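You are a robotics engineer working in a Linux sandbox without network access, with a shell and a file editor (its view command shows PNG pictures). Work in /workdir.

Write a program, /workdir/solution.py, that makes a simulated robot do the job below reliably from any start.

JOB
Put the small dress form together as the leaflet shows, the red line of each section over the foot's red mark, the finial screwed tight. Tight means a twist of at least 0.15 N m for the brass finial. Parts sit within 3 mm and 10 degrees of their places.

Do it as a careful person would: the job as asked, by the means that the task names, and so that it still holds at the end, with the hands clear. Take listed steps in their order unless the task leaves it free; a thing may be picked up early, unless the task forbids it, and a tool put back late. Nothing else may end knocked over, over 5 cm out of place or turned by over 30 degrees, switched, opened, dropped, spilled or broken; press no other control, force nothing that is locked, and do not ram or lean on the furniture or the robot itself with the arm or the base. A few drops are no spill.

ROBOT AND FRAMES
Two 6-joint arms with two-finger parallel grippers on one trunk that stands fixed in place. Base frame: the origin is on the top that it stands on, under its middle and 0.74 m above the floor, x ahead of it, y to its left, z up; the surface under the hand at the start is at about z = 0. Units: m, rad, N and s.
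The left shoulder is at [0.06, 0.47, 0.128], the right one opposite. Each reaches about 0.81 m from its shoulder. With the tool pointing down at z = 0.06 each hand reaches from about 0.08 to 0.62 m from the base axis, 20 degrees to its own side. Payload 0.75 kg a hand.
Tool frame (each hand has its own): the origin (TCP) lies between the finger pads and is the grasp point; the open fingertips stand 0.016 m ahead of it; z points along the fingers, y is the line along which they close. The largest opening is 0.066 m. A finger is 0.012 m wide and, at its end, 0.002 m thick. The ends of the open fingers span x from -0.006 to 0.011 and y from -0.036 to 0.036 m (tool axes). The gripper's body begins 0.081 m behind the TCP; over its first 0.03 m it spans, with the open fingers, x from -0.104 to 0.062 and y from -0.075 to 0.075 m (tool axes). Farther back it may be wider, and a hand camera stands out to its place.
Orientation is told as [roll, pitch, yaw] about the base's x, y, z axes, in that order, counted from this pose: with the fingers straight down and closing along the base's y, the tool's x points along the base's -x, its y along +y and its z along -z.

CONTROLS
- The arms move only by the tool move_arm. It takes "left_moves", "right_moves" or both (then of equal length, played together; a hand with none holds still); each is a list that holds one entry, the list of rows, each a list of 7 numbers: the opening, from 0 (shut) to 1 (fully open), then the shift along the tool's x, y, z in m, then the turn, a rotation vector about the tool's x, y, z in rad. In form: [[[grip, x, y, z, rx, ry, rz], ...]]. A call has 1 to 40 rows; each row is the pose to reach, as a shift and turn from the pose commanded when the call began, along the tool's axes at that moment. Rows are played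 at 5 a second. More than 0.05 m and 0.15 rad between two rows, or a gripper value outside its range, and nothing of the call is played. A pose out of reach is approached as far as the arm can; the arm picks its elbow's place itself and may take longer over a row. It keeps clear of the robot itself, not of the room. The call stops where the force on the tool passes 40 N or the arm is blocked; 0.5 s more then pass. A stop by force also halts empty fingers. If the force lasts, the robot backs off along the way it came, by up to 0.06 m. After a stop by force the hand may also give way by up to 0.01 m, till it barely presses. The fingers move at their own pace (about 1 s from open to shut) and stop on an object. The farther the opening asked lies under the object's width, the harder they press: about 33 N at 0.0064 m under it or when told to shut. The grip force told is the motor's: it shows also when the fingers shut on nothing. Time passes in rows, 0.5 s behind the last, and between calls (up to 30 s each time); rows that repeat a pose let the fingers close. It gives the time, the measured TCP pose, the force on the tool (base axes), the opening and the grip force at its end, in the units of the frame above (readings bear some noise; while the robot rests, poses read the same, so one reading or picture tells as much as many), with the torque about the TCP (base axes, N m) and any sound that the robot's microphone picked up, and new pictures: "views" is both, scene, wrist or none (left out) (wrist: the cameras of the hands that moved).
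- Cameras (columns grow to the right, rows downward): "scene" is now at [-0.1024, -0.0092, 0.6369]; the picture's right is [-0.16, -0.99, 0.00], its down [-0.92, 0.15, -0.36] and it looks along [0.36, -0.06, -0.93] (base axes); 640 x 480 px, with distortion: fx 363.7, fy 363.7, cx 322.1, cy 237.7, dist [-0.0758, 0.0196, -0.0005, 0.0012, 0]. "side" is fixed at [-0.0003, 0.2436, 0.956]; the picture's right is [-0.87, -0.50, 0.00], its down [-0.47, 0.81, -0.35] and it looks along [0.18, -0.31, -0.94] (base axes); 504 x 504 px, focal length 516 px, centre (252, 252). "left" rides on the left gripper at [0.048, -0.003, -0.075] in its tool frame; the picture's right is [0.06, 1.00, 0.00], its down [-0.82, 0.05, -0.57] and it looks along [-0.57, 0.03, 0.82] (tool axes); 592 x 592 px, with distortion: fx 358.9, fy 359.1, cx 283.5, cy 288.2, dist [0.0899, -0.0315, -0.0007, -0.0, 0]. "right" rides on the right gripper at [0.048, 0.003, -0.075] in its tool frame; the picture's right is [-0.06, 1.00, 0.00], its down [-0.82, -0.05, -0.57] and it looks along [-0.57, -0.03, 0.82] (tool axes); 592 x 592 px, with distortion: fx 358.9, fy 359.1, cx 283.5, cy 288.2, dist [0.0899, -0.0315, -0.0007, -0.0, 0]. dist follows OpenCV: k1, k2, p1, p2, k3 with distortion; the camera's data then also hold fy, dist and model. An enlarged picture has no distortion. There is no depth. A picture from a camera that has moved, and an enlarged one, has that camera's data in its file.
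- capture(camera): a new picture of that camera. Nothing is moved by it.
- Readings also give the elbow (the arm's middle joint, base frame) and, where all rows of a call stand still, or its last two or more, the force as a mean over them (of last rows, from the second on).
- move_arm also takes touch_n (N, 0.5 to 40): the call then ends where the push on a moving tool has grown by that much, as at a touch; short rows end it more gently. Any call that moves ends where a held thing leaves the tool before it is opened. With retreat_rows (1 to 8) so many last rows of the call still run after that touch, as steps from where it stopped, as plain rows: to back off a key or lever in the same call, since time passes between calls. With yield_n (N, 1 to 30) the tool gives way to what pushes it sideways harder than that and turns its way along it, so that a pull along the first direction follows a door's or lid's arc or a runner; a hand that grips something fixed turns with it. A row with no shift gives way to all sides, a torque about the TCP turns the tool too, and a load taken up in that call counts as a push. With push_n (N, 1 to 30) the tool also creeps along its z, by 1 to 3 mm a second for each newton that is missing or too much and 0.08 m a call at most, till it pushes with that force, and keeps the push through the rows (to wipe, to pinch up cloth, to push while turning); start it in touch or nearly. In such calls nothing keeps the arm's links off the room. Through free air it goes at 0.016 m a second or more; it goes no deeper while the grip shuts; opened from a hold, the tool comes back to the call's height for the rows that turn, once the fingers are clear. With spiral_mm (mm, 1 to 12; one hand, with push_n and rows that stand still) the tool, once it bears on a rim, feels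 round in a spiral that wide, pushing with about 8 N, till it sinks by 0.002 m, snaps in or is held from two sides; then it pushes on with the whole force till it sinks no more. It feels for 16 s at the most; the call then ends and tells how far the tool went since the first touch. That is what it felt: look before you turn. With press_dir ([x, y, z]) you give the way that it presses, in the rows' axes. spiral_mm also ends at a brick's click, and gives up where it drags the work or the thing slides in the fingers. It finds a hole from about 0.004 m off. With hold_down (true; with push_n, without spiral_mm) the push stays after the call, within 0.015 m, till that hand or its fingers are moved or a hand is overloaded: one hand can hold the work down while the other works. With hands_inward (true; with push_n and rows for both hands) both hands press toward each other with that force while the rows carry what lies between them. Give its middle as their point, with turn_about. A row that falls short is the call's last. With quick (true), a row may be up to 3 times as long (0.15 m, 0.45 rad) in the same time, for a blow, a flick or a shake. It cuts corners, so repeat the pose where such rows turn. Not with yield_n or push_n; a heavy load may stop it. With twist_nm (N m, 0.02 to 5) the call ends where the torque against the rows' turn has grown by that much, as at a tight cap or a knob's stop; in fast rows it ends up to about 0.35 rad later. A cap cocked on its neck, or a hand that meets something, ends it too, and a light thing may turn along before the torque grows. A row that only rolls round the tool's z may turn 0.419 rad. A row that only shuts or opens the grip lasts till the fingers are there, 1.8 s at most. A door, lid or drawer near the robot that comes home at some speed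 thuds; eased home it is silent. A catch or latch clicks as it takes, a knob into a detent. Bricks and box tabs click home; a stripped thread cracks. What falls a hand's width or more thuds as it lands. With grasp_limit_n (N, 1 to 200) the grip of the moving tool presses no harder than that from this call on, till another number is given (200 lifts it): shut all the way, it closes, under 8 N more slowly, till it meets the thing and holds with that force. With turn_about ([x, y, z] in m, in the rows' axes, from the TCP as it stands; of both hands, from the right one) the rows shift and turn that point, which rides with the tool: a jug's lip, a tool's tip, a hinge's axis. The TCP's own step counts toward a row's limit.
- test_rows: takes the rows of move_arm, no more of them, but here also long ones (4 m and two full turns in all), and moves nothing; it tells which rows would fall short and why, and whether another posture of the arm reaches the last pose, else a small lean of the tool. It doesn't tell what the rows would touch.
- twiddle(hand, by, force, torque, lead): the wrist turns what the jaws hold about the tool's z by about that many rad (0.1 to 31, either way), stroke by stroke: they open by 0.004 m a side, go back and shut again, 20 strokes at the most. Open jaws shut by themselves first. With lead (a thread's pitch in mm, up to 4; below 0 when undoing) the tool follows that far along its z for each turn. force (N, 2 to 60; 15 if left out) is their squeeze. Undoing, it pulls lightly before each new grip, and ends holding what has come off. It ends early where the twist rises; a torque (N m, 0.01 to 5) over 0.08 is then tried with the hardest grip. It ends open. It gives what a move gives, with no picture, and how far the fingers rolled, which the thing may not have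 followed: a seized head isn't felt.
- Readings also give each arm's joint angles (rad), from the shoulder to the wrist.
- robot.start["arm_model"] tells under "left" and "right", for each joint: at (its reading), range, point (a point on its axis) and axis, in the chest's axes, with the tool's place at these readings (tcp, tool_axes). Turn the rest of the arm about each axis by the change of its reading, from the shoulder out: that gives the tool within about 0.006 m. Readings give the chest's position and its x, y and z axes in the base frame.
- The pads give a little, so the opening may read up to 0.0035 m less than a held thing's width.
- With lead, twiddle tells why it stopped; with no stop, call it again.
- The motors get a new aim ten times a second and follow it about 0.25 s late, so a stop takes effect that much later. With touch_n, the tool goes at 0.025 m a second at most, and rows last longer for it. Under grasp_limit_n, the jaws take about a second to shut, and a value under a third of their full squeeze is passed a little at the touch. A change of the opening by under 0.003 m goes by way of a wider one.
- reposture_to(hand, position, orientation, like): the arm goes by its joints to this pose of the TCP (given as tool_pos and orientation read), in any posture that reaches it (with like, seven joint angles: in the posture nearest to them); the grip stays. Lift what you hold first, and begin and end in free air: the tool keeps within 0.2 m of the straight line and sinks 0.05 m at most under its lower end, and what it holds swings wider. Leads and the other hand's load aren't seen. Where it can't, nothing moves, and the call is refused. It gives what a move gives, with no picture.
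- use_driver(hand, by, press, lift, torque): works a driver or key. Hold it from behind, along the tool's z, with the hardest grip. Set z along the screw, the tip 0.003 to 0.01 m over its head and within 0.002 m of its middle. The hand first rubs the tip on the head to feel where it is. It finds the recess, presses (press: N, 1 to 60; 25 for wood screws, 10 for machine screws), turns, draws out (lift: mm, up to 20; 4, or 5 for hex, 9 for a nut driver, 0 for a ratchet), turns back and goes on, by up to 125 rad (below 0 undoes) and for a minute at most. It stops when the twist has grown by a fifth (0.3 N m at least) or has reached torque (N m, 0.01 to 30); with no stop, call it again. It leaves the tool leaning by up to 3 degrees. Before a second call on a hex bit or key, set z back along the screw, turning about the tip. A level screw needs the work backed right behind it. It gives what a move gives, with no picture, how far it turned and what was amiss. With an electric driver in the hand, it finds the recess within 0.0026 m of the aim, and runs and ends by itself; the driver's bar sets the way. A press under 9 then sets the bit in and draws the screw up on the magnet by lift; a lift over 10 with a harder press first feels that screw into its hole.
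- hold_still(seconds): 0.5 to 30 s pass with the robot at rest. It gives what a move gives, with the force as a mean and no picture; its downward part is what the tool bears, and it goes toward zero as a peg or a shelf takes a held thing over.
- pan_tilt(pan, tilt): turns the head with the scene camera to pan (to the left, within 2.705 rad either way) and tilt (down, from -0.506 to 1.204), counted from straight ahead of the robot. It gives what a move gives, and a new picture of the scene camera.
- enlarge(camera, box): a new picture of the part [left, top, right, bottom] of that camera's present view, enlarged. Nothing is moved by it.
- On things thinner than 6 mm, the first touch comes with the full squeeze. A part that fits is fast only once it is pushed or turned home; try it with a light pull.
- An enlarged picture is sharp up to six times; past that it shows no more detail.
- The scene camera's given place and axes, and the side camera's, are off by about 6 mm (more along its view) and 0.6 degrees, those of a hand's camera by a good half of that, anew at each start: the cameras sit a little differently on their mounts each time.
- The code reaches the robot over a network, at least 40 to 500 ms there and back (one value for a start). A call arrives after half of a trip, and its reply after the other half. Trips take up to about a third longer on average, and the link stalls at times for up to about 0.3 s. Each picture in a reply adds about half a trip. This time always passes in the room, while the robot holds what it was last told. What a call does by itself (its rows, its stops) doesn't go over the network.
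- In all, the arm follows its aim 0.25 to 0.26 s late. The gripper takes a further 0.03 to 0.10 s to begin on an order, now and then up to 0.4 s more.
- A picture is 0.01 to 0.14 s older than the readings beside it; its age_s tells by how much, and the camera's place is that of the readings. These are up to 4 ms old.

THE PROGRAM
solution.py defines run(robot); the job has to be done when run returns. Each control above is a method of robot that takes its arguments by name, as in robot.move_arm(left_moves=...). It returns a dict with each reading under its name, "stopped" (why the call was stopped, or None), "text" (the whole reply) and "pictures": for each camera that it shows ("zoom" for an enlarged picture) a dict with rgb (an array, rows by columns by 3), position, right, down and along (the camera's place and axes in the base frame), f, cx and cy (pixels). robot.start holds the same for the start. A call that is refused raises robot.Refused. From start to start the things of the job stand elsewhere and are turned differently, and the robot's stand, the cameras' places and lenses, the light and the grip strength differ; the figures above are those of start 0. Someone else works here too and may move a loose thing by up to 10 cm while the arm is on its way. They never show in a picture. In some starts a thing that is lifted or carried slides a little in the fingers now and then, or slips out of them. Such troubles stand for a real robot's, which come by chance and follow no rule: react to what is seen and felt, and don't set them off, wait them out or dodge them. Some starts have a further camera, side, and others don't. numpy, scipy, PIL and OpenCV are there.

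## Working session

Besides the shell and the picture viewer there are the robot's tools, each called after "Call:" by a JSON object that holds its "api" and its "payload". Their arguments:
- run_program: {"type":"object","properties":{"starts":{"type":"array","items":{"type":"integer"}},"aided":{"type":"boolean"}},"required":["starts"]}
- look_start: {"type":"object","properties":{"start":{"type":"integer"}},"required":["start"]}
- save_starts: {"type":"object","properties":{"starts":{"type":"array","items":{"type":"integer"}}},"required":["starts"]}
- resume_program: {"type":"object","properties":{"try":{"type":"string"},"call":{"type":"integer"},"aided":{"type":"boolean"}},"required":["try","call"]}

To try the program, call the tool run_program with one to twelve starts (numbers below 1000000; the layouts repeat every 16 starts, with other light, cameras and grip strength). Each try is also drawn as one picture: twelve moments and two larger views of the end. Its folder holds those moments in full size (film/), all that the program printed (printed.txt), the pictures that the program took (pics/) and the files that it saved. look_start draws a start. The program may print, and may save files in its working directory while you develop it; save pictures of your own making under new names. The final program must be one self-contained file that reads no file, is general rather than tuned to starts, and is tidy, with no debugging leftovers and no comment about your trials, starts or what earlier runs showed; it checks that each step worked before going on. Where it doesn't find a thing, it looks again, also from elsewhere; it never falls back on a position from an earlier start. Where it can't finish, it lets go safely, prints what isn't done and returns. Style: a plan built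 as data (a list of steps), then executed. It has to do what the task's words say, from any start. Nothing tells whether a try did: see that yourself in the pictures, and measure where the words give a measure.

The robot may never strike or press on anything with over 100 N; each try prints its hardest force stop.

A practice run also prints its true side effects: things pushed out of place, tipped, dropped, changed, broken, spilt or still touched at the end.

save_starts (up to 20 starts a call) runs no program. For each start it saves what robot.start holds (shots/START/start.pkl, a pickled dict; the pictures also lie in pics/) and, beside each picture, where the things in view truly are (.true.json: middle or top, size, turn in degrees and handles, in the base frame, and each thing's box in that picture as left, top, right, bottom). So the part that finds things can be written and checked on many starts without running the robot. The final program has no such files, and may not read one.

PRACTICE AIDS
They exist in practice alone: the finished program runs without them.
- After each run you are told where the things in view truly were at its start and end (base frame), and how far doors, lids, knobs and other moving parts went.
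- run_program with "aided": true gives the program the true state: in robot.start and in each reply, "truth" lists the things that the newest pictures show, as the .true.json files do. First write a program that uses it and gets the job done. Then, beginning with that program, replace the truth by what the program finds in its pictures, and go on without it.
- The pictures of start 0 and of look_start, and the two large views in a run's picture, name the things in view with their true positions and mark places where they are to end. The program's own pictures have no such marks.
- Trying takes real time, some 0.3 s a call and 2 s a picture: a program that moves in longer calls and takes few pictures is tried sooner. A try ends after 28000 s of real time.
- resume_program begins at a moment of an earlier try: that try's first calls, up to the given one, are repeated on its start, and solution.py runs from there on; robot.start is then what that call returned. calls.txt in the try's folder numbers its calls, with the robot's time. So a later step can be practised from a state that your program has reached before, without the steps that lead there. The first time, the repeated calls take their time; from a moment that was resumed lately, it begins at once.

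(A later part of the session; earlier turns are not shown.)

Call:
{"api": "run_program", "payload": {"starts": [96,97,98,99,100,101,102,103,104,105,106,107], "aided": true}}

```text
start 96: the program ran to its end; ended at 1090 s after 396 calls; force stops 0; side effects: none; picture: runs/033_start96/film.png
truly, at the start (base frame, m): iron foot middle [0.134, -0.019, 0.02], turned -90.0 degrees; square pole middle [0.156, -0.29, 0.028], turned 90.0 degrees; wooden column middle [0.215, -0.165, 0.026], turned -78.0 degrees; hip section middle [-0.014, 0.185, 0.025], turned 97.0 degrees; waist section middle [0.3, -0.067, 0.021], turned -41.0 degrees; bust section middle [0.201, 0.109, 0.041], turned 83.0 degrees; neck piece middle [0.103, 0.079, 0.01], turned 48.0 degrees; neck plate middle [0.352, 0.184, 0.005], turned 153.0 degrees; brass finial middle [0.078, -0.117, 0.015], turned -121.0 degrees; yellow t-shirt middle [0.372, -0.494, 0.009], its own corners (two of the hem, then the upper outer ends) [[0.438, -0.373, 0.002], [0.431, -0.374, 0.016], [0.509, -0.475, 0.009], [0.519, -0.485, 0.01]], the middle of its top edge [0.276, -0.397, 0.023], 32% lying open; dress form leaflet middle [0.535, -0.107, 0.133], turned -85.0 degrees; pole board middle [0.158, -0.23, 0.011], turned -90.0 degrees; section board middle [0.158, 0.22, 0.004], turned -90.0 degrees
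truly, at the end (base frame, m): iron foot middle [0.155, -0.057, 0.02], turned -86.0 degrees; square pole middle [0.155, -0.057, 0.146], turned -177.0 degrees; wooden column middle [0.154, -0.057, 0.062], turned -88.0 degrees; hip section middle [0.156, -0.057, 0.105], turned -89.0 degrees; waist section middle [0.154, -0.057, 0.151], turned -88.0 degrees; bust section middle [0.15, -0.057, 0.207], turned -88.0 degrees; neck piece middle [0.155, -0.057, 0.252], turned 92.0 degrees; neck plate middle [0.154, -0.057, 0.267], turned -178.0 degrees; brass finial middle [0.155, -0.057, 0.286], turned 157.0 degrees; pink scarf middle [0.395, 0.458, 0.018], its own corners [[0.434, 0.434, 0.001], [0.495, 0.54, 0.001], [0.3, 0.551, 0.001], [0.266, 0.391, 0.001]], 37% lying open; yellow t-shirt middle [0.372, -0.494, 0.009], its own corners (two of the hem, then the upper outer ends) [[0.438, -0.373, 0.002], [0.431, -0.374, 0.016], [0.509, -0.475, 0.009], [0.519, -0.485, 0.01]], the middle of its top edge [0.276, -0.397, 0.023], 32% lying open; pole board middle [0.158, -0.23, 0.011], turned -90.0 degrees; section board middle [0.158, 0.22, 0.004], turned -90.0 degrees
Trying to slide on the column: the column isn't where it was.
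The dress form is put together.
calls 396 real 2005s cpu 215s troubles 1

start 97: the program ran to its end; ended at 921 s after 366 calls; force stops 0; side effects: none; picture: runs/033_start97/film.png
truly, at the start (base frame, m): iron foot middle [0.19, -0.076, 0.02], turned -91.0 degrees; square pole middle [0.17, -0.336, 0.028], turned 94.0 degrees; wooden column middle [0.328, -0.132, 0.018], turned 52.0 degrees; hip section middle [0.345, 0.112, 0.031], turned -9.0 degrees; waist section middle [0.154, 0.091, 0.029], turned -9.0 degrees; bust section middle [0.074, 0.333, 0.036], turned -153.0 degrees; neck piece middle [0.11, -0.255, 0.018], turned 14.0 degrees; neck plate middle [0.24, 0.051, 0.005], turned -119.0 degrees; brass finial middle [0.074, -0.076, 0.015], turned 180.0 degrees; pink scarf middle [0.395, 0.408, 0.018], its own corners [[0.434, 0.383, 0.001], [0.495, 0.49, 0.001], [0.3, 0.501, 0.001], [0.266, 0.341, 0.001]], 37% lying open; yellow t-shirt middle [0.372, -0.544, 0.009], its own corners (two of the hem, then the upper outer ends) [[0.438, -0.423, 0.002], [0.431, -0.425, 0.016], [0.509, -0.525, 0.009], [0.518, -0.535, 0.01]], the middle of its top edge [0.276, -0.447, 0.023], 32% lying open; dress form leaflet middle [0.528, -0.174, 0.133], turned -110.0 degrees; pole board middle [0.167, -0.276, 0.011], turned -86.0 degrees; section board middle [0.203, 0.171, 0.004], turned -97.0 degrees
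truly, at the end (base frame, m): iron foot middle [0.19, -0.076, 0.02], turned -91.0 degrees; square pole middle [0.191, -0.077, 0.146], turned 87.0 degrees; wooden column middle [0.191, -0.076, 0.062], turned 86.0 degrees; hip section middle [0.192, -0.077, 0.105], turned -94.0 degrees; waist section middle [0.19, -0.077, 0.151], turned -94.0 degrees; bust section middle [0.186, -0.077, 0.207], turned -93.0 degrees; neck piece middle [0.191, -0.077, 0.252], turned 87.0 degrees; neck plate middle [0.19, -0.077, 0.267], turned -93.0 degrees; brass finial middle [0.191, -0.077, 0.286], turned 167.0 degrees; pink scarf middle [0.395, 0.408, 0.018], its own corners [[0.434, 0.383, 0.001], [0.495, 0.49, 0.001], [0.3, 0.501, 0.001], [0.266, 0.341, 0.001]], 37% lying open; yellow t-shirt middle [0.372, -0.544, 0.009], its own corners (two of the hem, then the upper outer ends) [[0.438, -0.423, 0.002], [0.431, -0.425, 0.016], [0.509, -0.525, 0.009], [0.518, -0.535, 0.01]], the middle of its top edge [0.276, -0.447, 0.023], 32% lying open; pole board middle [0.167, -0.276, 0.011], turned -86.0 degrees; dress form leaflet middle [0.528, -0.174, 0.133], turned -110.0 degrees; section board middle [0.203, 0.171, 0.004], turned -97.0 degrees
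Trying to slide on the neck piece: the neck isn't where it was.
The dress form is put together.
calls 366 real 1804s cpu 218s troubles 1

start 98: the program ran to its end; ended at 924 s after 369 calls; force stops 0; side effects: none; picture: runs/033_start98/film.png
truly, at the start (base frame, m): iron foot middle [0.238, 0.032, 0.02], turned -28.0 degrees; square pole middle [0.178, -0.317, 0.028], turned 88.0 degrees; wooden column middle [0.207, -0.088, 0.018], turned -7.0 degrees; hip section middle [0.331, 0.232, 0.03], turned 49.0 degrees; waist section middle [-0.008, 0.312, 0.021], turned 91.0 degrees; bust section middle [0.004, 0.183, 0.036], turned 42.0 degrees; neck piece middle [0.287, -0.262, 0.018], turned 73.0 degrees; neck plate middle [0.183, 0.366, 0.005], turned 12.0 degrees; brass finial middle [0.089, -0.091, 0.015], turned 106.0 degrees; dress form leaflet middle [0.527, -0.133, 0.133], turned -99.0 degrees; pole board middle [0.182, -0.257, 0.011], turned -92.0 degrees; section board middle [0.172, 0.226, 0.004], turned -89.0 degrees; pink scarf middle [0.395, 0.458, 0.018], its own corners [[0.434, 0.433, 0.001], [0.495, 0.54, 0.001], [0.3, 0.551, 0.001], [0.266, 0.391, 0.001]], 37% lying open; yellow t-shirt middle [0.372, -0.494, 0.009], its own corners (two of the hem, then the upper outer ends) [[0.438, -0.373, 0.002], [0.431, -0.375, 0.016], [0.509, -0.475, 0.009], [0.518, -0.485, 0.01]], the middle of its top edge [0.276, -0.397, 0.023], 32% lying open
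truly, at the end (base frame, m): iron foot middle [0.218, 0.071, 0.02], turned -26.0 degrees; square pole middle [0.218, 0.072, 0.146], turned -115.0 degrees; wooden column middle [0.218, 0.071, 0.062], turned -26.0 degrees; hip section middle [0.218, 0.072, 0.105], turned -26.0 degrees; waist section middle [0.218, 0.071, 0.151], turned -27.0 degrees; bust section middle [0.216, 0.069, 0.207], turned -25.0 degrees; neck piece middle [0.218, 0.072, 0.252], turned 152.0 degrees; neck plate middle [0.218, 0.072, 0.267], turned 154.0 degrees; brass finial middle [0.218, 0.072, 0.286], turned -51.0 degrees; pink scarf middle [0.395, 0.458, 0.018], its own corners [[0.434, 0.433, 0.001], [0.495, 0.54, 0.001], [0.3, 0.551, 0.001], [0.266, 0.391, 0.001]], 37% lying open; yellow t-shirt middle [0.372, -0.494, 0.009], its own corners (two of the hem, then the upper outer ends) [[0.438, -0.373, 0.002], [0.431, -0.375, 0.016], [0.509, -0.475, 0.009], [0.518, -0.485, 0.01]], the middle of its top edge [0.276, -0.397, 0.023], 32% lying open; pole board middle [0.182, -0.257, 0.011], turned -92.0 degrees; section board middle [0.172, 0.226, 0.004], turned -89.0 degrees; dress form leaflet middle [0.527, -0.133, 0.133], turned -99.0 degrees
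The dress form is put together.
calls 369 real 1780s cpu 176s troubles 0

start 99: the program ran to its end; ended at 942 s after 374 calls; force stops 0; side effects: none; picture: runs/033_start99/film.png
truly, at the start (base frame, m): iron foot middle [0.154, 0.011, 0.02], turned 107.0 degrees; square pole middle [0.181, -0.321, 0.028], turned 84.0 degrees; wooden column middle [0.065, -0.173, 0.026], turned 35.0 degrees; hip section middle [0.332, 0.197, 0.029], turned 144.0 degrees; waist section middle [-0.003, 0.151, 0.021], turned 150.0 degrees; bust section middle [0.223, 0.193, 0.044], turned 119.0 degrees; neck piece middle [0.288, -0.073, 0.01], turned 130.0 degrees; neck plate middle [0.098, 0.291, 0.013], turned 63.0 degrees; brass finial middle [0.297, -0.226, 0.023], turned 118.0 degrees; dress form leaflet middle [0.534, -0.114, 0.133], turned -77.0 degrees; pole board middle [0.189, -0.262, 0.011], turned -96.0 degrees; section board middle [0.16, 0.244, 0.004], turned -86.0 degrees; yellow t-shirt middle [0.372, -0.494, 0.009], its own corners (two of the hem, then the upper outer ends) [[0.438, -0.373, 0.002], [0.431, -0.375, 0.016], [0.509, -0.475, 0.009], [0.518, -0.485, 0.01]], the middle of its top edge [0.276, -0.397, 0.023], 32% lying open
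truly, at the end (base frame, m): iron foot middle [0.131, 0.036, 0.02], turned 104.0 degrees; square pole middle [0.13, 0.036, 0.146], turned -165.0 degrees; wooden column middle [0.131, 0.036, 0.062], turned -166.0 degrees; hip section middle [0.129, 0.036, 0.105], turned 103.0 degrees; waist section middle [0.131, 0.037, 0.151], turned 103.0 degrees; bust section middle [0.134, 0.037, 0.207], turned 105.0 degrees; neck piece middle [0.131, 0.036, 0.252], turned 103.0 degrees; neck plate middle [0.13, 0.036, 0.267], turned -168.0 degrees; brass finial middle [0.13, 0.036, 0.286], turned -102.0 degrees; pink scarf middle [0.395, 0.458, 0.018], its own corners [[0.434, 0.433, 0.001], [0.495, 0.54, 0.001], [0.3, 0.551, 0.001], [0.266, 0.391, 0.001]], 37% lying open; yellow t-shirt middle [0.372, -0.494, 0.009], its own corners (two of the hem, then the upper outer ends) [[0.438, -0.373, 0.002], [0.431, -0.375, 0.016], [0.509, -0.475, 0.009], [0.518, -0.485, 0.01]], the middle of its top edge [0.276, -0.397, 0.023], 32% lying open; pole board middle [0.189, -0.262, 0.011], turned -96.0 degrees; section board middle [0.16, 0.244, 0.004], turned -86.0 degrees
The dress form is put together.
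calls 374 real 1761s cpu 171s troubles 0

start 100: the program ran to its end; ended at 1001 s after 400 calls; force stops 0; side effects: none; picture: runs/033_start100/film.png
truly, at the start (base frame, m): iron foot middle [0.166, -0.035, 0.02], turned 97.0 degrees; square pole middle [0.134, -0.283, 0.028], turned 82.0 degrees; wooden column middle [0.178, -0.193, 0.026], turned -134.0 degrees; hip section middle [0.226, 0.153, 0.033], turned 172.0 degrees; waist section middle [0.078, 0.308, 0.029], turned 23.0 degrees; bust section middle [0.263, 0.263, 0.044], turned 116.0 degrees; neck piece middle [0.316, 0.065, 0.01], turned -3.0 degrees; neck plate middle [-0.019, 0.313, 0.005], turned 168.0 degrees; brass finial middle [0.119, -0.14, 0.023], turned -7.0 degrees; dress form leaflet middle [0.546, -0.132, 0.133], turned -108.0 degrees; section board middle [0.162, 0.228, 0.004], turned -93.0 degrees; pole board middle [0.145, -0.224, 0.011], turned -98.0 degrees; yellow t-shirt middle [0.372, -0.494, 0.009], its own corners (two of the hem, then the upper outer ends) [[0.438, -0.373, 0.002], [0.431, -0.374, 0.016], [0.509, -0.475, 0.009], [0.519, -0.485, 0.01]], the middle of its top edge [0.276, -0.397, 0.023], 32% lying open; pink scarf middle [0.395, 0.458, 0.018], its own corners [[0.434, 0.434, 0.001], [0.495, 0.54, 0.001], [0.3, 0.551, 0.001], [0.266, 0.391, 0.001]], 37% lying open
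truly, at the end (base frame, m): iron foot middle [0.149, -0.055, 0.02], turned 90.0 degrees; square pole middle [0.149, -0.055, 0.146], turned 179.0 degrees; wooden column middle [0.149, -0.056, 0.062], turned -2.0 degrees; hip section middle [0.148, -0.056, 0.105], turned 88.0 degrees; waist section middle [0.149, -0.056, 0.151], turned 89.0 degrees; bust section middle [0.153, -0.056, 0.207], turned 87.0 degrees; neck piece middle [0.149, -0.056, 0.252], turned -2.0 degrees; neck plate middle [0.149, -0.056, 0.267], turned -3.0 degrees; brass finial middle [0.149, -0.055, 0.286], turned -161.0 degrees; pink scarf middle [0.395, 0.458, 0.018], its own corners [[0.434, 0.434, 0.001], [0.495, 0.54, 0.001], [0.3, 0.551, 0.001], [0.266, 0.391, 0.001]], 37% lying open; yellow t-shirt middle [0.372, -0.494, 0.009], its own corners (two of the hem, then the upper outer ends) [[0.438, -0.373, 0.002], [0.431, -0.374, 0.016], [0.509, -0.475, 0.009], [0.519, -0.485, 0.01]], the middle of its top edge [0.276, -0.397, 0.023], 32% lying open; section board middle [0.162, 0.228, 0.004], turned -93.0 degrees; pole board middle [0.145, -0.228, 0.011], turned -98.0 degrees; dress form leaflet middle [0.546, -0.132, 0.133], turned -108.0 degrees
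Trying to slide on the column: the column isn't where it was.
The dress form is put together.
calls 400 real 1876s cpu 182s troubles 1

start 101: the program ran to its end; ended at 1366 s after 501 calls; force stops 0; side effects: none; picture: runs/033_start101/film.png
truly, at the start (base frame, m): iron foot middle [0.139, -0.035, 0.02], turned 104.0 degrees; square pole middle [0.195, -0.315, 0.028], turned 84.0 degrees; wooden column middle [0.175, -0.216, 0.026], turned -84.0 degrees; hip section middle [0.288, 0.211, 0.033], turned -113.0 degrees; waist section middle [0.05, 0.207, 0.029], turned -132.0 degrees; bust section middle [0.19, 0.118, 0.035], turned -23.0 degrees; neck piece middle [0.25, -0.106, 0.01], turned 94.0 degrees; neck plate middle [-0.002, 0.343, 0.005], turned 77.0 degrees; brass finial middle [0.108, 0.118, 0.023], turned 95.0 degrees; section board middle [0.164, 0.206, 0.004], turned -94.0 degrees; pole board middle [0.203, -0.255, 0.011], turned -96.0 degrees; dress form leaflet middle [0.554, -0.198, 0.133], turned -92.0 degrees; pink scarf middle [0.395, 0.458, 0.018], its own corners [[0.434, 0.434, 0.001], [0.495, 0.54, 0.001], [0.3, 0.551, 0.001], [0.266, 0.391, 0.001]], 37% lying open; yellow t-shirt middle [0.372, -0.494, 0.009], its own corners (two of the hem, then the upper outer ends) [[0.438, -0.373, 0.002], [0.431, -0.374, 0.016], [0.509, -0.475, 0.009], [0.519, -0.485, 0.01]], the middle of its top edge [0.276, -0.397, 0.023], 32% lying open
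truly, at the end (base frame, m): iron foot middle [0.14, -0.036, 0.02], turned 102.0 degrees; square pole middle [0.14, -0.036, 0.146], turned -168.0 degrees; wooden column middle [0.14, -0.036, 0.062], turned 100.0 degrees; hip section middle [0.139, -0.036, 0.105], turned 99.0 degrees; waist section middle [0.141, -0.036, 0.151], turned 100.0 degrees; bust section middle [0.144, -0.035, 0.207], turned 100.0 degrees; neck piece middle [0.14, -0.036, 0.252], turned 11.0 degrees; neck plate middle [0.14, -0.036, 0.267], turned -171.0 degrees; brass finial middle [0.14, -0.036, 0.286], turned 173.0 degrees; pink scarf middle [0.395, 0.458, 0.018], its own corners [[0.434, 0.434, 0.001], [0.495, 0.54, 0.001], [0.3, 0.551, 0.001], [0.266, 0.391, 0.001]], 37% lying open; yellow t-shirt middle [0.372, -0.494, 0.009], its own corners (two of the hem, then the upper outer ends) [[0.438, -0.373, 0.002], [0.431, -0.374, 0.016], [0.509, -0.475, 0.009], [0.519, -0.485, 0.01]], the middle of its top edge [0.276, -0.397, 0.023], 32% lying open; pole board middle [0.203, -0.255, 0.011], turned -96.0 degrees; dress form leaflet middle [0.554, -0.198, 0.133], turned -92.0 degrees; section board middle [0.164, 0.205, 0.004], turned -94.0 degrees
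Trying to slide on the waist section: the waist isn't where it was.
The dress form is put together.
calls 501 real 2344s cpu 246s troubles 1

start 102: the program ran to its end; ended at 1537 s after 566 calls; force stops 0; side effects: none; picture: runs/033_start102/film.png
truly, at the start (base frame, m): iron foot middle [0.155, 0.012, 0.02], turned 168.0 degrees; square pole middle [0.184, -0.249, 0.028], turned 99.0 degrees; wooden column middle [0.113, -0.146, 0.026], turned -9.0 degrees; hip section middle [0.215, 0.297, 0.033], turned 150.0 degrees; waist section middle [0.076, 0.143, 0.021], turned -147.0 degrees; bust section middle [0.024, 0.23, 0.044], turned -1.0 degrees; neck piece middle [0.323, 0.097, 0.01], turned 77.0 degrees; neck plate middle [0.341, 0.163, 0.005], turned 38.0 degrees; brass finial middle [0.231, -0.104, 0.023], turned -180.0 degrees; dress form leaflet middle [0.533, -0.074, 0.133], turned -76.0 degrees; pole board middle [0.176, -0.189, 0.011], turned -81.0 degrees; section board middle [0.158, 0.27, 0.004], turned -90.0 degrees; yellow t-shirt middle [0.372, -0.444, 0.009], its own corners (two of the hem, then the upper outer ends) [[0.438, -0.323, 0.002], [0.431, -0.325, 0.016], [0.509, -0.425, 0.009], [0.518, -0.435, 0.01]], the middle of its top edge [0.276, -0.347, 0.023], 32% lying open; pink scarf middle [0.395, 0.508, 0.018], its own corners [[0.434, 0.483, 0.001], [0.495, 0.59, 0.001], [0.3, 0.601, 0.001], [0.266, 0.441, 0.001]], 37% lying open
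truly, at the end (base frame, m): iron foot middle [0.177, 0.052, 0.02], turned 167.0 degrees; square pole middle [0.177, 0.051, 0.146], turned -102.0 degrees; wooden column middle [0.176, 0.051, 0.062], turned 77.0 degrees; hip section middle [0.176, 0.05, 0.105], turned 167.0 degrees; waist section middle [0.177, 0.052, 0.151], turned 167.0 degrees; bust section middle [0.178, 0.055, 0.207], turned 166.0 degrees; neck piece middle [0.177, 0.051, 0.252], turned 77.0 degrees; neck plate middle [0.177, 0.051, 0.267], turned 77.0 degrees; brass finial middle [0.177, 0.051, 0.286], turned 35.0 degrees; yellow t-shirt middle [0.372, -0.444, 0.009], its own corners (two of the hem, then the upper outer ends) [[0.438, -0.323, 0.002], [0.431, -0.325, 0.016], [0.509, -0.425, 0.009], [0.518, -0.435, 0.01]], the middle of its top edge [0.276, -0.347, 0.023], 32% lying open; pink scarf middle [0.395, 0.508, 0.018], its own corners [[0.434, 0.483, 0.001], [0.495, 0.59, 0.001], [0.3, 0.601, 0.001], [0.266, 0.441, 0.001]], 37% lying open; section board middle [0.158, 0.27, 0.004], turned -90.0 degrees; pole board middle [0.176, -0.189, 0.011], turned -81.0 degrees
Trying to screw the finial on: the finial isn't on the stud.
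Trying to screw the finial on: the finial isn't where it was.
Trying to screw the finial on: the finial leans otherwise than it seemed.
Trying to screw the finial on: the finial isn't on the stud.
Trying to screw the finial on: the finial isn't where it was.
The dress form is put together.
calls 566 real 2549s cpu 290s troubles 5

start 103: the program ran to its end; ended at 1089 s after 415 calls; force stops 0; side effects: none; picture: runs/033_start103/film.png
truly, at the start (base frame, m): iron foot middle [0.19, 0.004, 0.02], turned -91.0 degrees; square pole middle [0.176, -0.299, 0.028], turned 94.0 degrees; wooden column middle [0.206, -0.098, 0.018], turned -160.0 degrees; hip section middle [0.088, 0.298, 0.033], turned 70.0 degrees; waist section middle [0.079, 0.141, 0.029], turned 113.0 degrees; bust section middle [0.301, 0.058, 0.036], turned -81.0 degrees; neck piece middle [0.165, 0.096, 0.01], turned 173.0 degrees; neck plate middle [-0.006, 0.195, 0.005], turned -71.0 degrees; brass finial middle [0.291, -0.029, 0.015], turned -83.0 degrees; dress form leaflet middle [0.487, -0.108, 0.133], turned -89.0 degrees; pink scarf middle [0.395, 0.458, 0.018], its own corners [[0.434, 0.434, 0.001], [0.495, 0.54, 0.001], [0.3, 0.551, 0.001], [0.266, 0.391, 0.001]], 37% lying open; section board middle [0.158, 0.22, 0.004], turned -90.0 degrees; pole board middle [0.173, -0.239, 0.011], turned -86.0 degrees
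truly, at the end (base frame, m): iron foot middle [0.17, 0.042, 0.02], turned -88.0 degrees; square pole middle [0.17, 0.042, 0.146], turned -177.0 degrees; wooden column middle [0.17, 0.043, 0.062], turned 2.0 degrees; hip section middle [0.171, 0.042, 0.105], turned -88.0 degrees; waist section middle [0.169, 0.042, 0.151], turned -90.0 degrees; bust section middle [0.166, 0.043, 0.207], turned -89.0 degrees; neck piece middle [0.17, 0.042, 0.252], turned -89.0 degrees; neck plate middle [0.17, 0.042, 0.267], turned 91.0 degrees; brass finial middle [0.17, 0.042, 0.286], turned -156.0 degrees; pink scarf middle [0.395, 0.458, 0.018], its own corners [[0.434, 0.434, 0.001], [0.495, 0.54, 0.001], [0.3, 0.551, 0.001], [0.266, 0.391, 0.001]], 37% lying open; yellow t-shirt middle [0.372, -0.494, 0.009], its own corners (two of the hem, then the upper outer ends) [[0.438, -0.373, 0.002], [0.431, -0.374, 0.016], [0.509, -0.475, 0.009], [0.519, -0.485, 0.01]], the middle of its top edge [0.276, -0.397, 0.023], 32% lying open; pole board middle [0.173, -0.239, 0.011], turned -86.0 degrees; section board middle [0.158, 0.22, 0.004], turned -90.0 degrees; dress form leaflet middle [0.487, -0.108, 0.133], turned -89.0 degrees
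Trying to slide on the column: the column isn't where it was.
Trying to slide on the waist section: the left hand was stopped in row 10 (left hand): the held thing left the tool; the commanded pose is now the measured one.
The dress form is put together.
calls 415 real 2010s cpu 206s troubles 2

start 104: the program ran to its end; ended at 2237 s after 642 calls; force stops 0; side effects: form finial on the floor; picture: runs/033_start104/film.png
truly, at the start (base frame, m): iron foot middle [0.188, -0.06, 0.02], turned -90.0 degrees; square pole middle [0.124, -0.331, 0.028], turned 78.0 degrees; wooden column middle [0.277, -0.051, 0.018], turned 1.0 degrees; hip section middle [0.071, 0.33, 0.025], turned -18.0 degrees; waist section middle [0.027, 0.17, 0.029], turned 22.0 degrees; bust section middle [0.197, 0.211, 0.044], turned -173.0 degrees; neck piece middle [0.232, 0.034, 0.01], turned -175.0 degrees; neck plate middle [0.179, 0.081, 0.013], turned -169.0 degrees; brass finial middle [0.016, -0.109, 0.015], turned 9.0 degrees; yellow t-shirt middle [0.372, -0.544, 0.009], its own corners (two of the hem, then the upper outer ends) [[0.438, -0.423, 0.002], [0.431, -0.425, 0.016], [0.509, -0.525, 0.009], [0.518, -0.535, 0.01]], the middle of its top edge [0.276, -0.447, 0.023], 32% lying open; dress form leaflet middle [0.449, -0.095, 0.133], turned -93.0 degrees; section board middle [0.162, 0.171, 0.004], turned -87.0 degrees; pole board middle [0.138, -0.273, 0.011], turned -102.0 degrees; pink scarf middle [0.395, 0.408, 0.018], its own corners [[0.434, 0.383, 0.001], [0.495, 0.49, 0.001], [0.3, 0.501, 0.001], [0.266, 0.341, 0.001]], 37% lying open
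truly, at the end (base frame, m): iron foot middle [0.188, -0.06, 0.02], turned -90.0 degrees; square pole middle [0.188, -0.06, 0.146], turned -177.0 degrees; wooden column middle [0.188, -0.06, 0.062], turned 4.0 degrees; hip section middle [0.189, -0.06, 0.105], turned -86.0 degrees; waist section middle [0.187, -0.06, 0.151], turned -85.0 degrees; bust section middle [0.184, -0.061, 0.208], turned -85.0 degrees; neck piece middle [0.188, -0.06, 0.253], turned -86.0 degrees; neck plate middle [0.188, -0.06, 0.268], turned -86.0 degrees; brass finial middle [-0.215, 0.305, -0.726], turned 72.0 degrees; pink scarf middle [0.395, 0.408, 0.018], its own corners [[0.434, 0.383, 0.001], [0.495, 0.49, 0.001], [0.3, 0.501, 0.001], [0.266, 0.341, 0.001]], 37% lying open; yellow t-shirt middle [0.372, -0.544, 0.009], its own corners (two of the hem, then the upper outer ends) [[0.438, -0.423, 0.002], [0.431, -0.425, 0.016], [0.509, -0.525, 0.009], [0.518, -0.535, 0.01]], the middle of its top edge [0.276, -0.447, 0.023], 32% lying open; pole board middle [0.138, -0.273, 0.011], turned -102.0 degrees; section board middle [0.162, 0.171, 0.004], turned -87.0 degrees; dress form leaflet middle [0.449, -0.095, 0.133], turned -93.0 degrees
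Trying to slide on the neck piece: the neck isn't where it was.
Trying to screw the finial on: the finial isn't on the stud.
Trying to screw the finial on: the finial isn't where it was.
Trying to screw the finial on: the finial isn't found.
Trying to screw the finial on: the finial isn't found.
Trying to screw the finial on: the finial isn't found.
Trying to screw the finial on: the finial can't be pushed to a better place.
Trying to screw the finial on: the finial isn't found.
Trying to screw the finial on: the finial isn't found.
Trying to screw the finial on: the finial isn't found.
Trying to screw the finial on: the finial isn't found.
Trying to screw the finial on: the finial isn't found.
Trying to screw the finial on: the finial isn't found.
Not done: screw the finial on; look the form over.
calls 642 real 3279s cpu 459s troubles 13

start 105: the program ran to its end; ended at 1228 s after 435 calls; force stops 0; side effects: none; picture: runs/033_start105/film.png
truly, at the start (base frame, m): iron foot middle [0.193, 0.003, 0.02], turned -92.0 degrees; square pole middle [0.155, -0.239, 0.028], turned 88.0 degrees; wooden column middle [0.179, 0.112, 0.018], turned 7.0 degrees; hip section middle [0.05, 0.303, 0.033], turned 68.0 degrees; waist section middle [0.091, 0.188, 0.027], turned -74.0 degrees; bust section middle [0.225, 0.287, 0.044], turned -91.0 degrees; neck piece middle [0.189, -0.304, 0.01], turned 143.0 degrees; neck plate middle [0.331, 0.219, 0.005], turned -179.0 degrees; brass finial middle [0.155, -0.062, 0.013], turned 100.0 degrees; dress form leaflet middle [0.521, -0.053, 0.133], turned -80.0 degrees; pole board middle [0.159, -0.179, 0.011], turned -92.0 degrees; yellow t-shirt middle [0.372, -0.444, 0.009], its own corners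 (two of the hem, then the upper outer ends) [[0.438, -0.323, 0.002], [0.431, -0.325, 0.016], [0.509, -0.425, 0.009], [0.518, -0.435, 0.01]], the middle of its top edge [0.276, -0.347, 0.023], 32% lying open; section board middle [0.152, 0.289, 0.004], turned -94.0 degrees
truly, at the end (base frame, m): iron foot middle [0.172, 0.042, 0.02], turned -88.0 degrees; square pole middle [0.172, 0.042, 0.146], turned -179.0 degrees; wooden column middle [0.173, 0.042, 0.062], turned 91.0 degrees; hip section middle [0.174, 0.042, 0.105], turned -89.0 degrees; waist section middle [0.171, 0.042, 0.151], turned -89.0 degrees; bust section middle [0.169, 0.042, 0.207], turned -88.0 degrees; neck piece middle [0.173, 0.042, 0.252], turned -90.0 degrees; neck plate middle [0.172, 0.042, 0.267], turned -90.0 degrees; brass finial middle [0.172, 0.042, 0.286], turned -70.0 degrees; pink scarf middle [0.395, 0.508, 0.018], its own corners [[0.434, 0.483, 0.001], [0.495, 0.59, 0.001], [0.3, 0.601, 0.001], [0.266, 0.441, 0.001]], 37% lying open; yellow t-shirt middle [0.372, -0.444, 0.009], its own corners (two of the hem, then the upper outer ends) [[0.438, -0.323, 0.002], [0.431, -0.325, 0.016], [0.509, -0.425, 0.009], [0.518, -0.435, 0.01]], the middle of its top edge [0.276, -0.347, 0.023], 32% lying open; section board middle [0.152, 0.289, 0.004], turned -94.0 degrees; pole board middle [0.159, -0.179, 0.011], turned -92.0 degrees
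The dress form is put together.
calls 435 real 2216s cpu 280s troubles 0

start 106: the program ran to its end; ended at 1028 s after 414 calls; force stops 0; side effects: none; picture: runs/033_start106/film.png
truly, at the start (base frame, m): iron foot middle [0.26, -0.044, 0.02], turned -142.0 degrees; square pole middle [0.117, -0.286, 0.028], turned 90.0 degrees; wooden column middle [0.118, 0.063, 0.018], turned -149.0 degrees; hip section middle [0.167, 0.177, 0.033], turned -14.0 degrees; waist section middle [0.008, 0.185, 0.027], turned 30.0 degrees; bust section middle [0.157, 0.299, 0.044], turned -11.0 degrees; neck piece middle [0.164, -0.349, 0.01], turned -28.0 degrees; neck plate middle [0.249, 0.091, 0.005], turned 38.0 degrees; brass finial middle [0.069, -0.237, 0.023], turned -68.0 degrees; pink scarf middle [0.395, 0.458, 0.018], its own corners [[0.434, 0.433, 0.001], [0.495, 0.54, 0.001], [0.3, 0.551, 0.001], [0.266, 0.391, 0.001]], 37% lying open; yellow t-shirt middle [0.372, -0.494, 0.009], its own corners (two of the hem, then the upper outer ends) [[0.438, -0.373, 0.002], [0.431, -0.375, 0.016], [0.509, -0.475, 0.009], [0.518, -0.485, 0.01]], the middle of its top edge [0.276, -0.397, 0.023], 32% lying open; dress form leaflet middle [0.55, -0.129, 0.133], turned -81.0 degrees; pole board middle [0.119, -0.226, 0.011], turned -90.0 degrees; section board middle [0.158, 0.22, 0.004], turned -90.0 degrees
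truly, at the end (base frame, m): iron foot middle [0.239, -0.084, 0.02], turned -146.0 degrees; square pole middle [0.239, -0.084, 0.146], turned -143.0 degrees; wooden column middle [0.239, -0.083, 0.062], turned -145.0 degrees; hip section middle [0.24, -0.085, 0.105], turned -145.0 degrees; waist section middle [0.239, -0.083, 0.151], turned -145.0 degrees; bust section middle [0.236, -0.08, 0.207], turned -145.0 degrees; neck piece middle [0.24, -0.083, 0.252], turned -144.0 degrees; neck plate middle [0.239, -0.084, 0.267], turned 33.0 degrees; brass finial middle [0.239, -0.084, 0.286], turned -88.0 degrees; yellow t-shirt middle [0.372, -0.494, 0.009], its own corners (two of the hem, then the upper outer ends) [[0.438, -0.373, 0.002], [0.431, -0.375, 0.016], [0.509, -0.475, 0.009], [0.518, -0.485, 0.01]], the middle of its top edge [0.276, -0.397, 0.023], 32% lying open; pink scarf middle [0.395, 0.458, 0.018], its own corners [[0.434, 0.433, 0.001], [0.495, 0.54, 0.001], [0.3, 0.551, 0.001], [0.266, 0.391, 0.001]], 37% lying open; section board middle [0.158, 0.22, 0.004], turned -90.0 degrees; pole board middle [0.119, -0.226, 0.011], turned -90.0 degrees; dress form leaflet middle [0.55, -0.129, 0.133], turned -81.0 degrees
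The dress form is put together.
calls 414 real 1926s cpu 212s troubles 0

start 107: the program ran to its end; ended at 953 s after 396 calls; force stops 0; side effects: none; picture: runs/033_start107/film.png
truly, at the start (base frame, m): iron foot middle [0.181, -0.022, 0.02], turned -117.0 degrees; square pole middle [0.156, -0.34, 0.028], turned 90.0 degrees; wooden column middle [0.016, -0.184, 0.022], turned 124.0 degrees; hip section middle [0.312, -0.036, 0.025], turned -82.0 degrees; waist section middle [0.026, 0.123, 0.029], turned -112.0 degrees; bust section middle [0.155, 0.152, 0.044], turned 160.0 degrees; neck piece middle [0.323, -0.208, 0.01], turned 143.0 degrees; neck plate middle [0.297, 0.227, 0.013], turned 158.0 degrees; brass finial middle [0.17, -0.137, 0.015], turned -9.0 degrees; pink scarf middle [0.395, 0.408, 0.018], its own corners [[0.434, 0.383, 0.001], [0.495, 0.49, 0.001], [0.3, 0.501, 0.001], [0.266, 0.341, 0.001]], 37% lying open; yellow t-shirt middle [0.372, -0.544, 0.009], its own corners (two of the hem, then the upper outer ends) [[0.438, -0.423, 0.002], [0.431, -0.425, 0.016], [0.509, -0.525, 0.009], [0.518, -0.535, 0.01]], the middle of its top edge [0.276, -0.447, 0.023], 32% lying open; dress form leaflet middle [0.49, -0.185, 0.133], turned -96.0 degrees; pole board middle [0.158, -0.28, 0.011], turned -90.0 degrees; section board middle [0.163, 0.186, 0.004], turned -92.0 degrees
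truly, at the end (base frame, m): iron foot middle [0.159, -0.048, 0.02], turned -124.0 degrees; square pole middle [0.159, -0.048, 0.146], turned -124.0 degrees; wooden column middle [0.159, -0.048, 0.062], turned 57.0 degrees; hip section middle [0.16, -0.048, 0.105], turned -125.0 degrees; waist section middle [0.158, -0.047, 0.151], turned -125.0 degrees; bust section middle [0.156, -0.046, 0.207], turned -124.0 degrees; neck piece middle [0.159, -0.048, 0.252], turned -124.0 degrees; neck plate middle [0.159, -0.048, 0.267], turned -125.0 degrees; brass finial middle [0.159, -0.048, 0.286], turned 18.0 degrees; pink scarf middle [0.395, 0.408, 0.018], its own corners [[0.434, 0.383, 0.001], [0.495, 0.49, 0.001], [0.3, 0.501, 0.001], [0.266, 0.341, 0.001]], 37% lying open; yellow t-shirt middle [0.372, -0.544, 0.009], its own corners (two of the hem, then the upper outer ends) [[0.438, -0.423, 0.002], [0.431, -0.425, 0.016], [0.509, -0.525, 0.009], [0.518, -0.535, 0.01]], the middle of its top edge [0.276, -0.447, 0.023], 32% lying open; dress form leaflet middle [0.49, -0.185, 0.133], turned -96.0 degrees; pole board middle [0.158, -0.28, 0.011], turned -90.0 degrees; section board middle [0.163, 0.186, 0.004], turned -92.0 degrees
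The dress form is put together.
calls 396 real 1810s cpu 180s troubles 0
```

```bash
cd /workdir; export LC_ALL=C OMP_NUM_THREADS=1; ls runs | tail -15; wc -l src/*; cat tools_n.sh; python exp/screw.py 033 | tail -80
```

```text
030_start62
031_start62
032_start62
033_start100
033_start101
033_start102
033_start103
033_start104
033_start105
033_start106
033_start107
033_start96
033_start97
033_start98
033_start99
   119 src/a_head.py
   160 src/b_shapes.py
    93 src/bb_belief.py
    82 src/c_things.py
   218 src/e_fit.py
   121 src/f_find.py
   108 src/g_arm.py
   199 src/h_hand.py
   118 src/i_room.py
   255 src/j_cell.py
   250 src/k_holds.py
   352 src/m_work.py
   358 src/p_form.py
    47 src/z_plan.py
  2480 total
#!/bin/sh
# notes of run $1 between calls $2 and $3, leaving out sightings of things other than those matching $4
awk -v a=$2 -v b=$3 '$1>=a && $1<=b' runs/$1/notes.txt | awk -v k="${4:-zzz}" '!/ see / || $4 ~ k' | cut -c1-135
033_start100 F34 [STOP 0.12 q1.66 T-0.03 fz-0 w25.4] 277/f90 [no 0.26 q-2.20 T0.22 fz6 w25.7] 301/f90 [no 0.26 q-2.20 T0.31 fz2 w25.4] 322/f90 [STOP 0.26 q-2.42 T-0.03 fz1 w25.4] 339/f90 red lines (-3.9 -1.8 -1.4) 340/f90 red lines (-2.9 -0.8 -0.4)
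033_start101 F28 [STOP 0.12 q0.53 T-0.04 fz2 w25.5] 307/f104 [no 0.26 q-2.17 T0.19 fz10 w25.5] 331/f104 [no 0.26 q-2.18 T0.25 fz2 w25.5] 358/f104 [no 0.26 q-2.17 T0.1 fz6 w25.5] 4/f104 [no 0.24 q-2.16 T0.17 fz0 w25.2] 19/f102 [STOP 0.22 q-2.68 T0.0 fz-7 w25.8] 19/f102 red lines (-4.4 -4.3 -3.7) 19/f102 red lines (-2.3 -2.1 -1.6)
033_start102 F34 [STOP 0.12 q0.32 T-0.03 fz1 w25.5] 154/f168 [no 0.26 q-2.19 T0.21 fz-0 w25.6] 180/f168 [no 0.26 q-2.18 T0.24 fz9 w25.6] 211/f168 [STOP 0.26 q-2.43 T-0.05 fz-0 w25.8] 223/f167 red lines (-4.0 -3.8 -2.9) 223/f167 red lines (-1.1 -0.8 0.1)
033_start103 F33 [STOP 0.12 q-1.02 T-0.04 fz-0 w25.6] 282/f-88 [no 0.26 q-2.19 T0.17 fz3 w25.6] 297/f-88 [no 0.26 q-2.19 T0.25 fz7 w25.6] 322/f-88 [no 0.26 q-2.20 T0.24 fz2 w25.6] 338/f-88 [STOP 0.24 q-2.61 T0.03 fz1 w25.6] 338/f-88 red lines (-6.1 -5.1 -7.0) 339/f-88 red lines (-1.2 -0.2 -2.1)
033_start104 F34 
033_start105 F34 [STOP 0.12 q0.56 T-0.07 fz3 w25.6] 188/f-88 [no 0.26 q-2.20 T0.19 fz5 w25.2] 203/f-88 [no 0.26 q-2.19 T0.21 fz9 w25.6] 229/f-88 [STOP 0.26 q-2.21 T0.15 fz-4 w25.6] 251/f-88 red lines (-4.0 -4.7 -5.3) 251/f-88 red lines (-0.2 -0.9 -1.6)
033_start106 F34 [STOP 0.12 q-1.64 T-0.04 fz-0 w25.5] 243/f-146 [no 0.26 q-2.18 T0.2 fz7 w25.5] 271/f-146 [no 0.26 q-2.18 T0.27 fz1 w25.5] 301/f-146 [no 0.26 q-2.18 T0.21 fz-0 w25.5] 303/f-146 [no 0.24 q-2.17 T0.15 fz10 w25.5] 305/f-146 [STOP 0.22 q-2.58 T-0.01 fz2 w25.5] 305/f-146 red lines (-9.1 -9.4 -9.0) 305/f-146 red lines (1.5 1.3 1.5)
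033_start107 F31 [STOP 0.12 q0.79 T0.02 fz-0 w25.9] 158/f-124 [no 0.26 q-2.18 T0.24 fz1 w25.5] 185/f-124 [no 0.26 q-2.18 T0.29 fz10 w25.5] 216/f-124 [STOP 0.26 q-2.25 T-0.02 fz1 w25.5] 218/f-124 red lines (-4.1 -4.8 -5.1) 218/f-124 red lines (-0.2 -0.9 -1.2)
033_start96 F28 [STOP 0.12 q1.21 T-0.03 fz0 w25.5] 319/f-86 [no 0.26 q-2.19 T0.21 fz3 w25.5] 343/f-86 [no 0.26 q-2.17 T0.15 fz1 w25.8] 354/f-86 [no 0.26 q-2.18 T0.26 fz6 w25.5] 15/f-86 [STOP 0.24 q-2.50 T0.0 fz-0 w25.5] 26/f-86 red lines (-4.2 -4.6 -3.9) 26/f-86 red lines (-2.5 -2.9 -2.3)
033_start97 F34 [STOP 0.12 q0.68 T-0.01 fz3 w25.5] 224/f-91 [no 0.26 q-2.20 T0.24 fz11 w25.9] 249/f-91 [no 0.26 q-2.22 T0.26 fz0 w25.9] 276/f-91 [STOP 0.26 q-2.53 T0.01 fz1 w25.5] 281/f-91 red lines (-3.1 -3.2 -3.2) 280/f-91 red lines (-2.8 -3.0 -3.1)
033_start98 F30 [STOP 0.12 q1.28 T-0.02 fz-0 w26.0] 244/f-23 [no 0.26 q-2.19 T0.21 fz8 w25.5] 265/f-23 [no 0.26 q-2.19 T0.25 fz7 w25.5] 291/f-23 [no 0.26 q-2.18 T0.05 fz4 w24.0] 294/f-26 [no 0.24 q-2.18 T0.19 fz-0 w24.9] 295/f-26 [STOP 0.22 q-2.48 T-0.05 fz1 w25.7] 296/f-26 red lines (-5.0 -5.5 -6.5) 296/f-26 red lines (0.4 -0.1 -1.3)
033_start99 F30 [STOP 0.12 q0.71 T0.0 fz-1 w25.6] 239/f106 [no 0.26 q-2.19 T0.28 fz3 w25.7] 266/f106 [no 0.26 q-2.19 T0.27 fz0 w25.7] 283/f104 [STOP 0.26 q-2.42 T0.0 fz1 w25.6] 297/f104 red lines (-2.6 -4.0 -4.2) 297/f104 red lines (1.2 -0.2 -0.4)
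```

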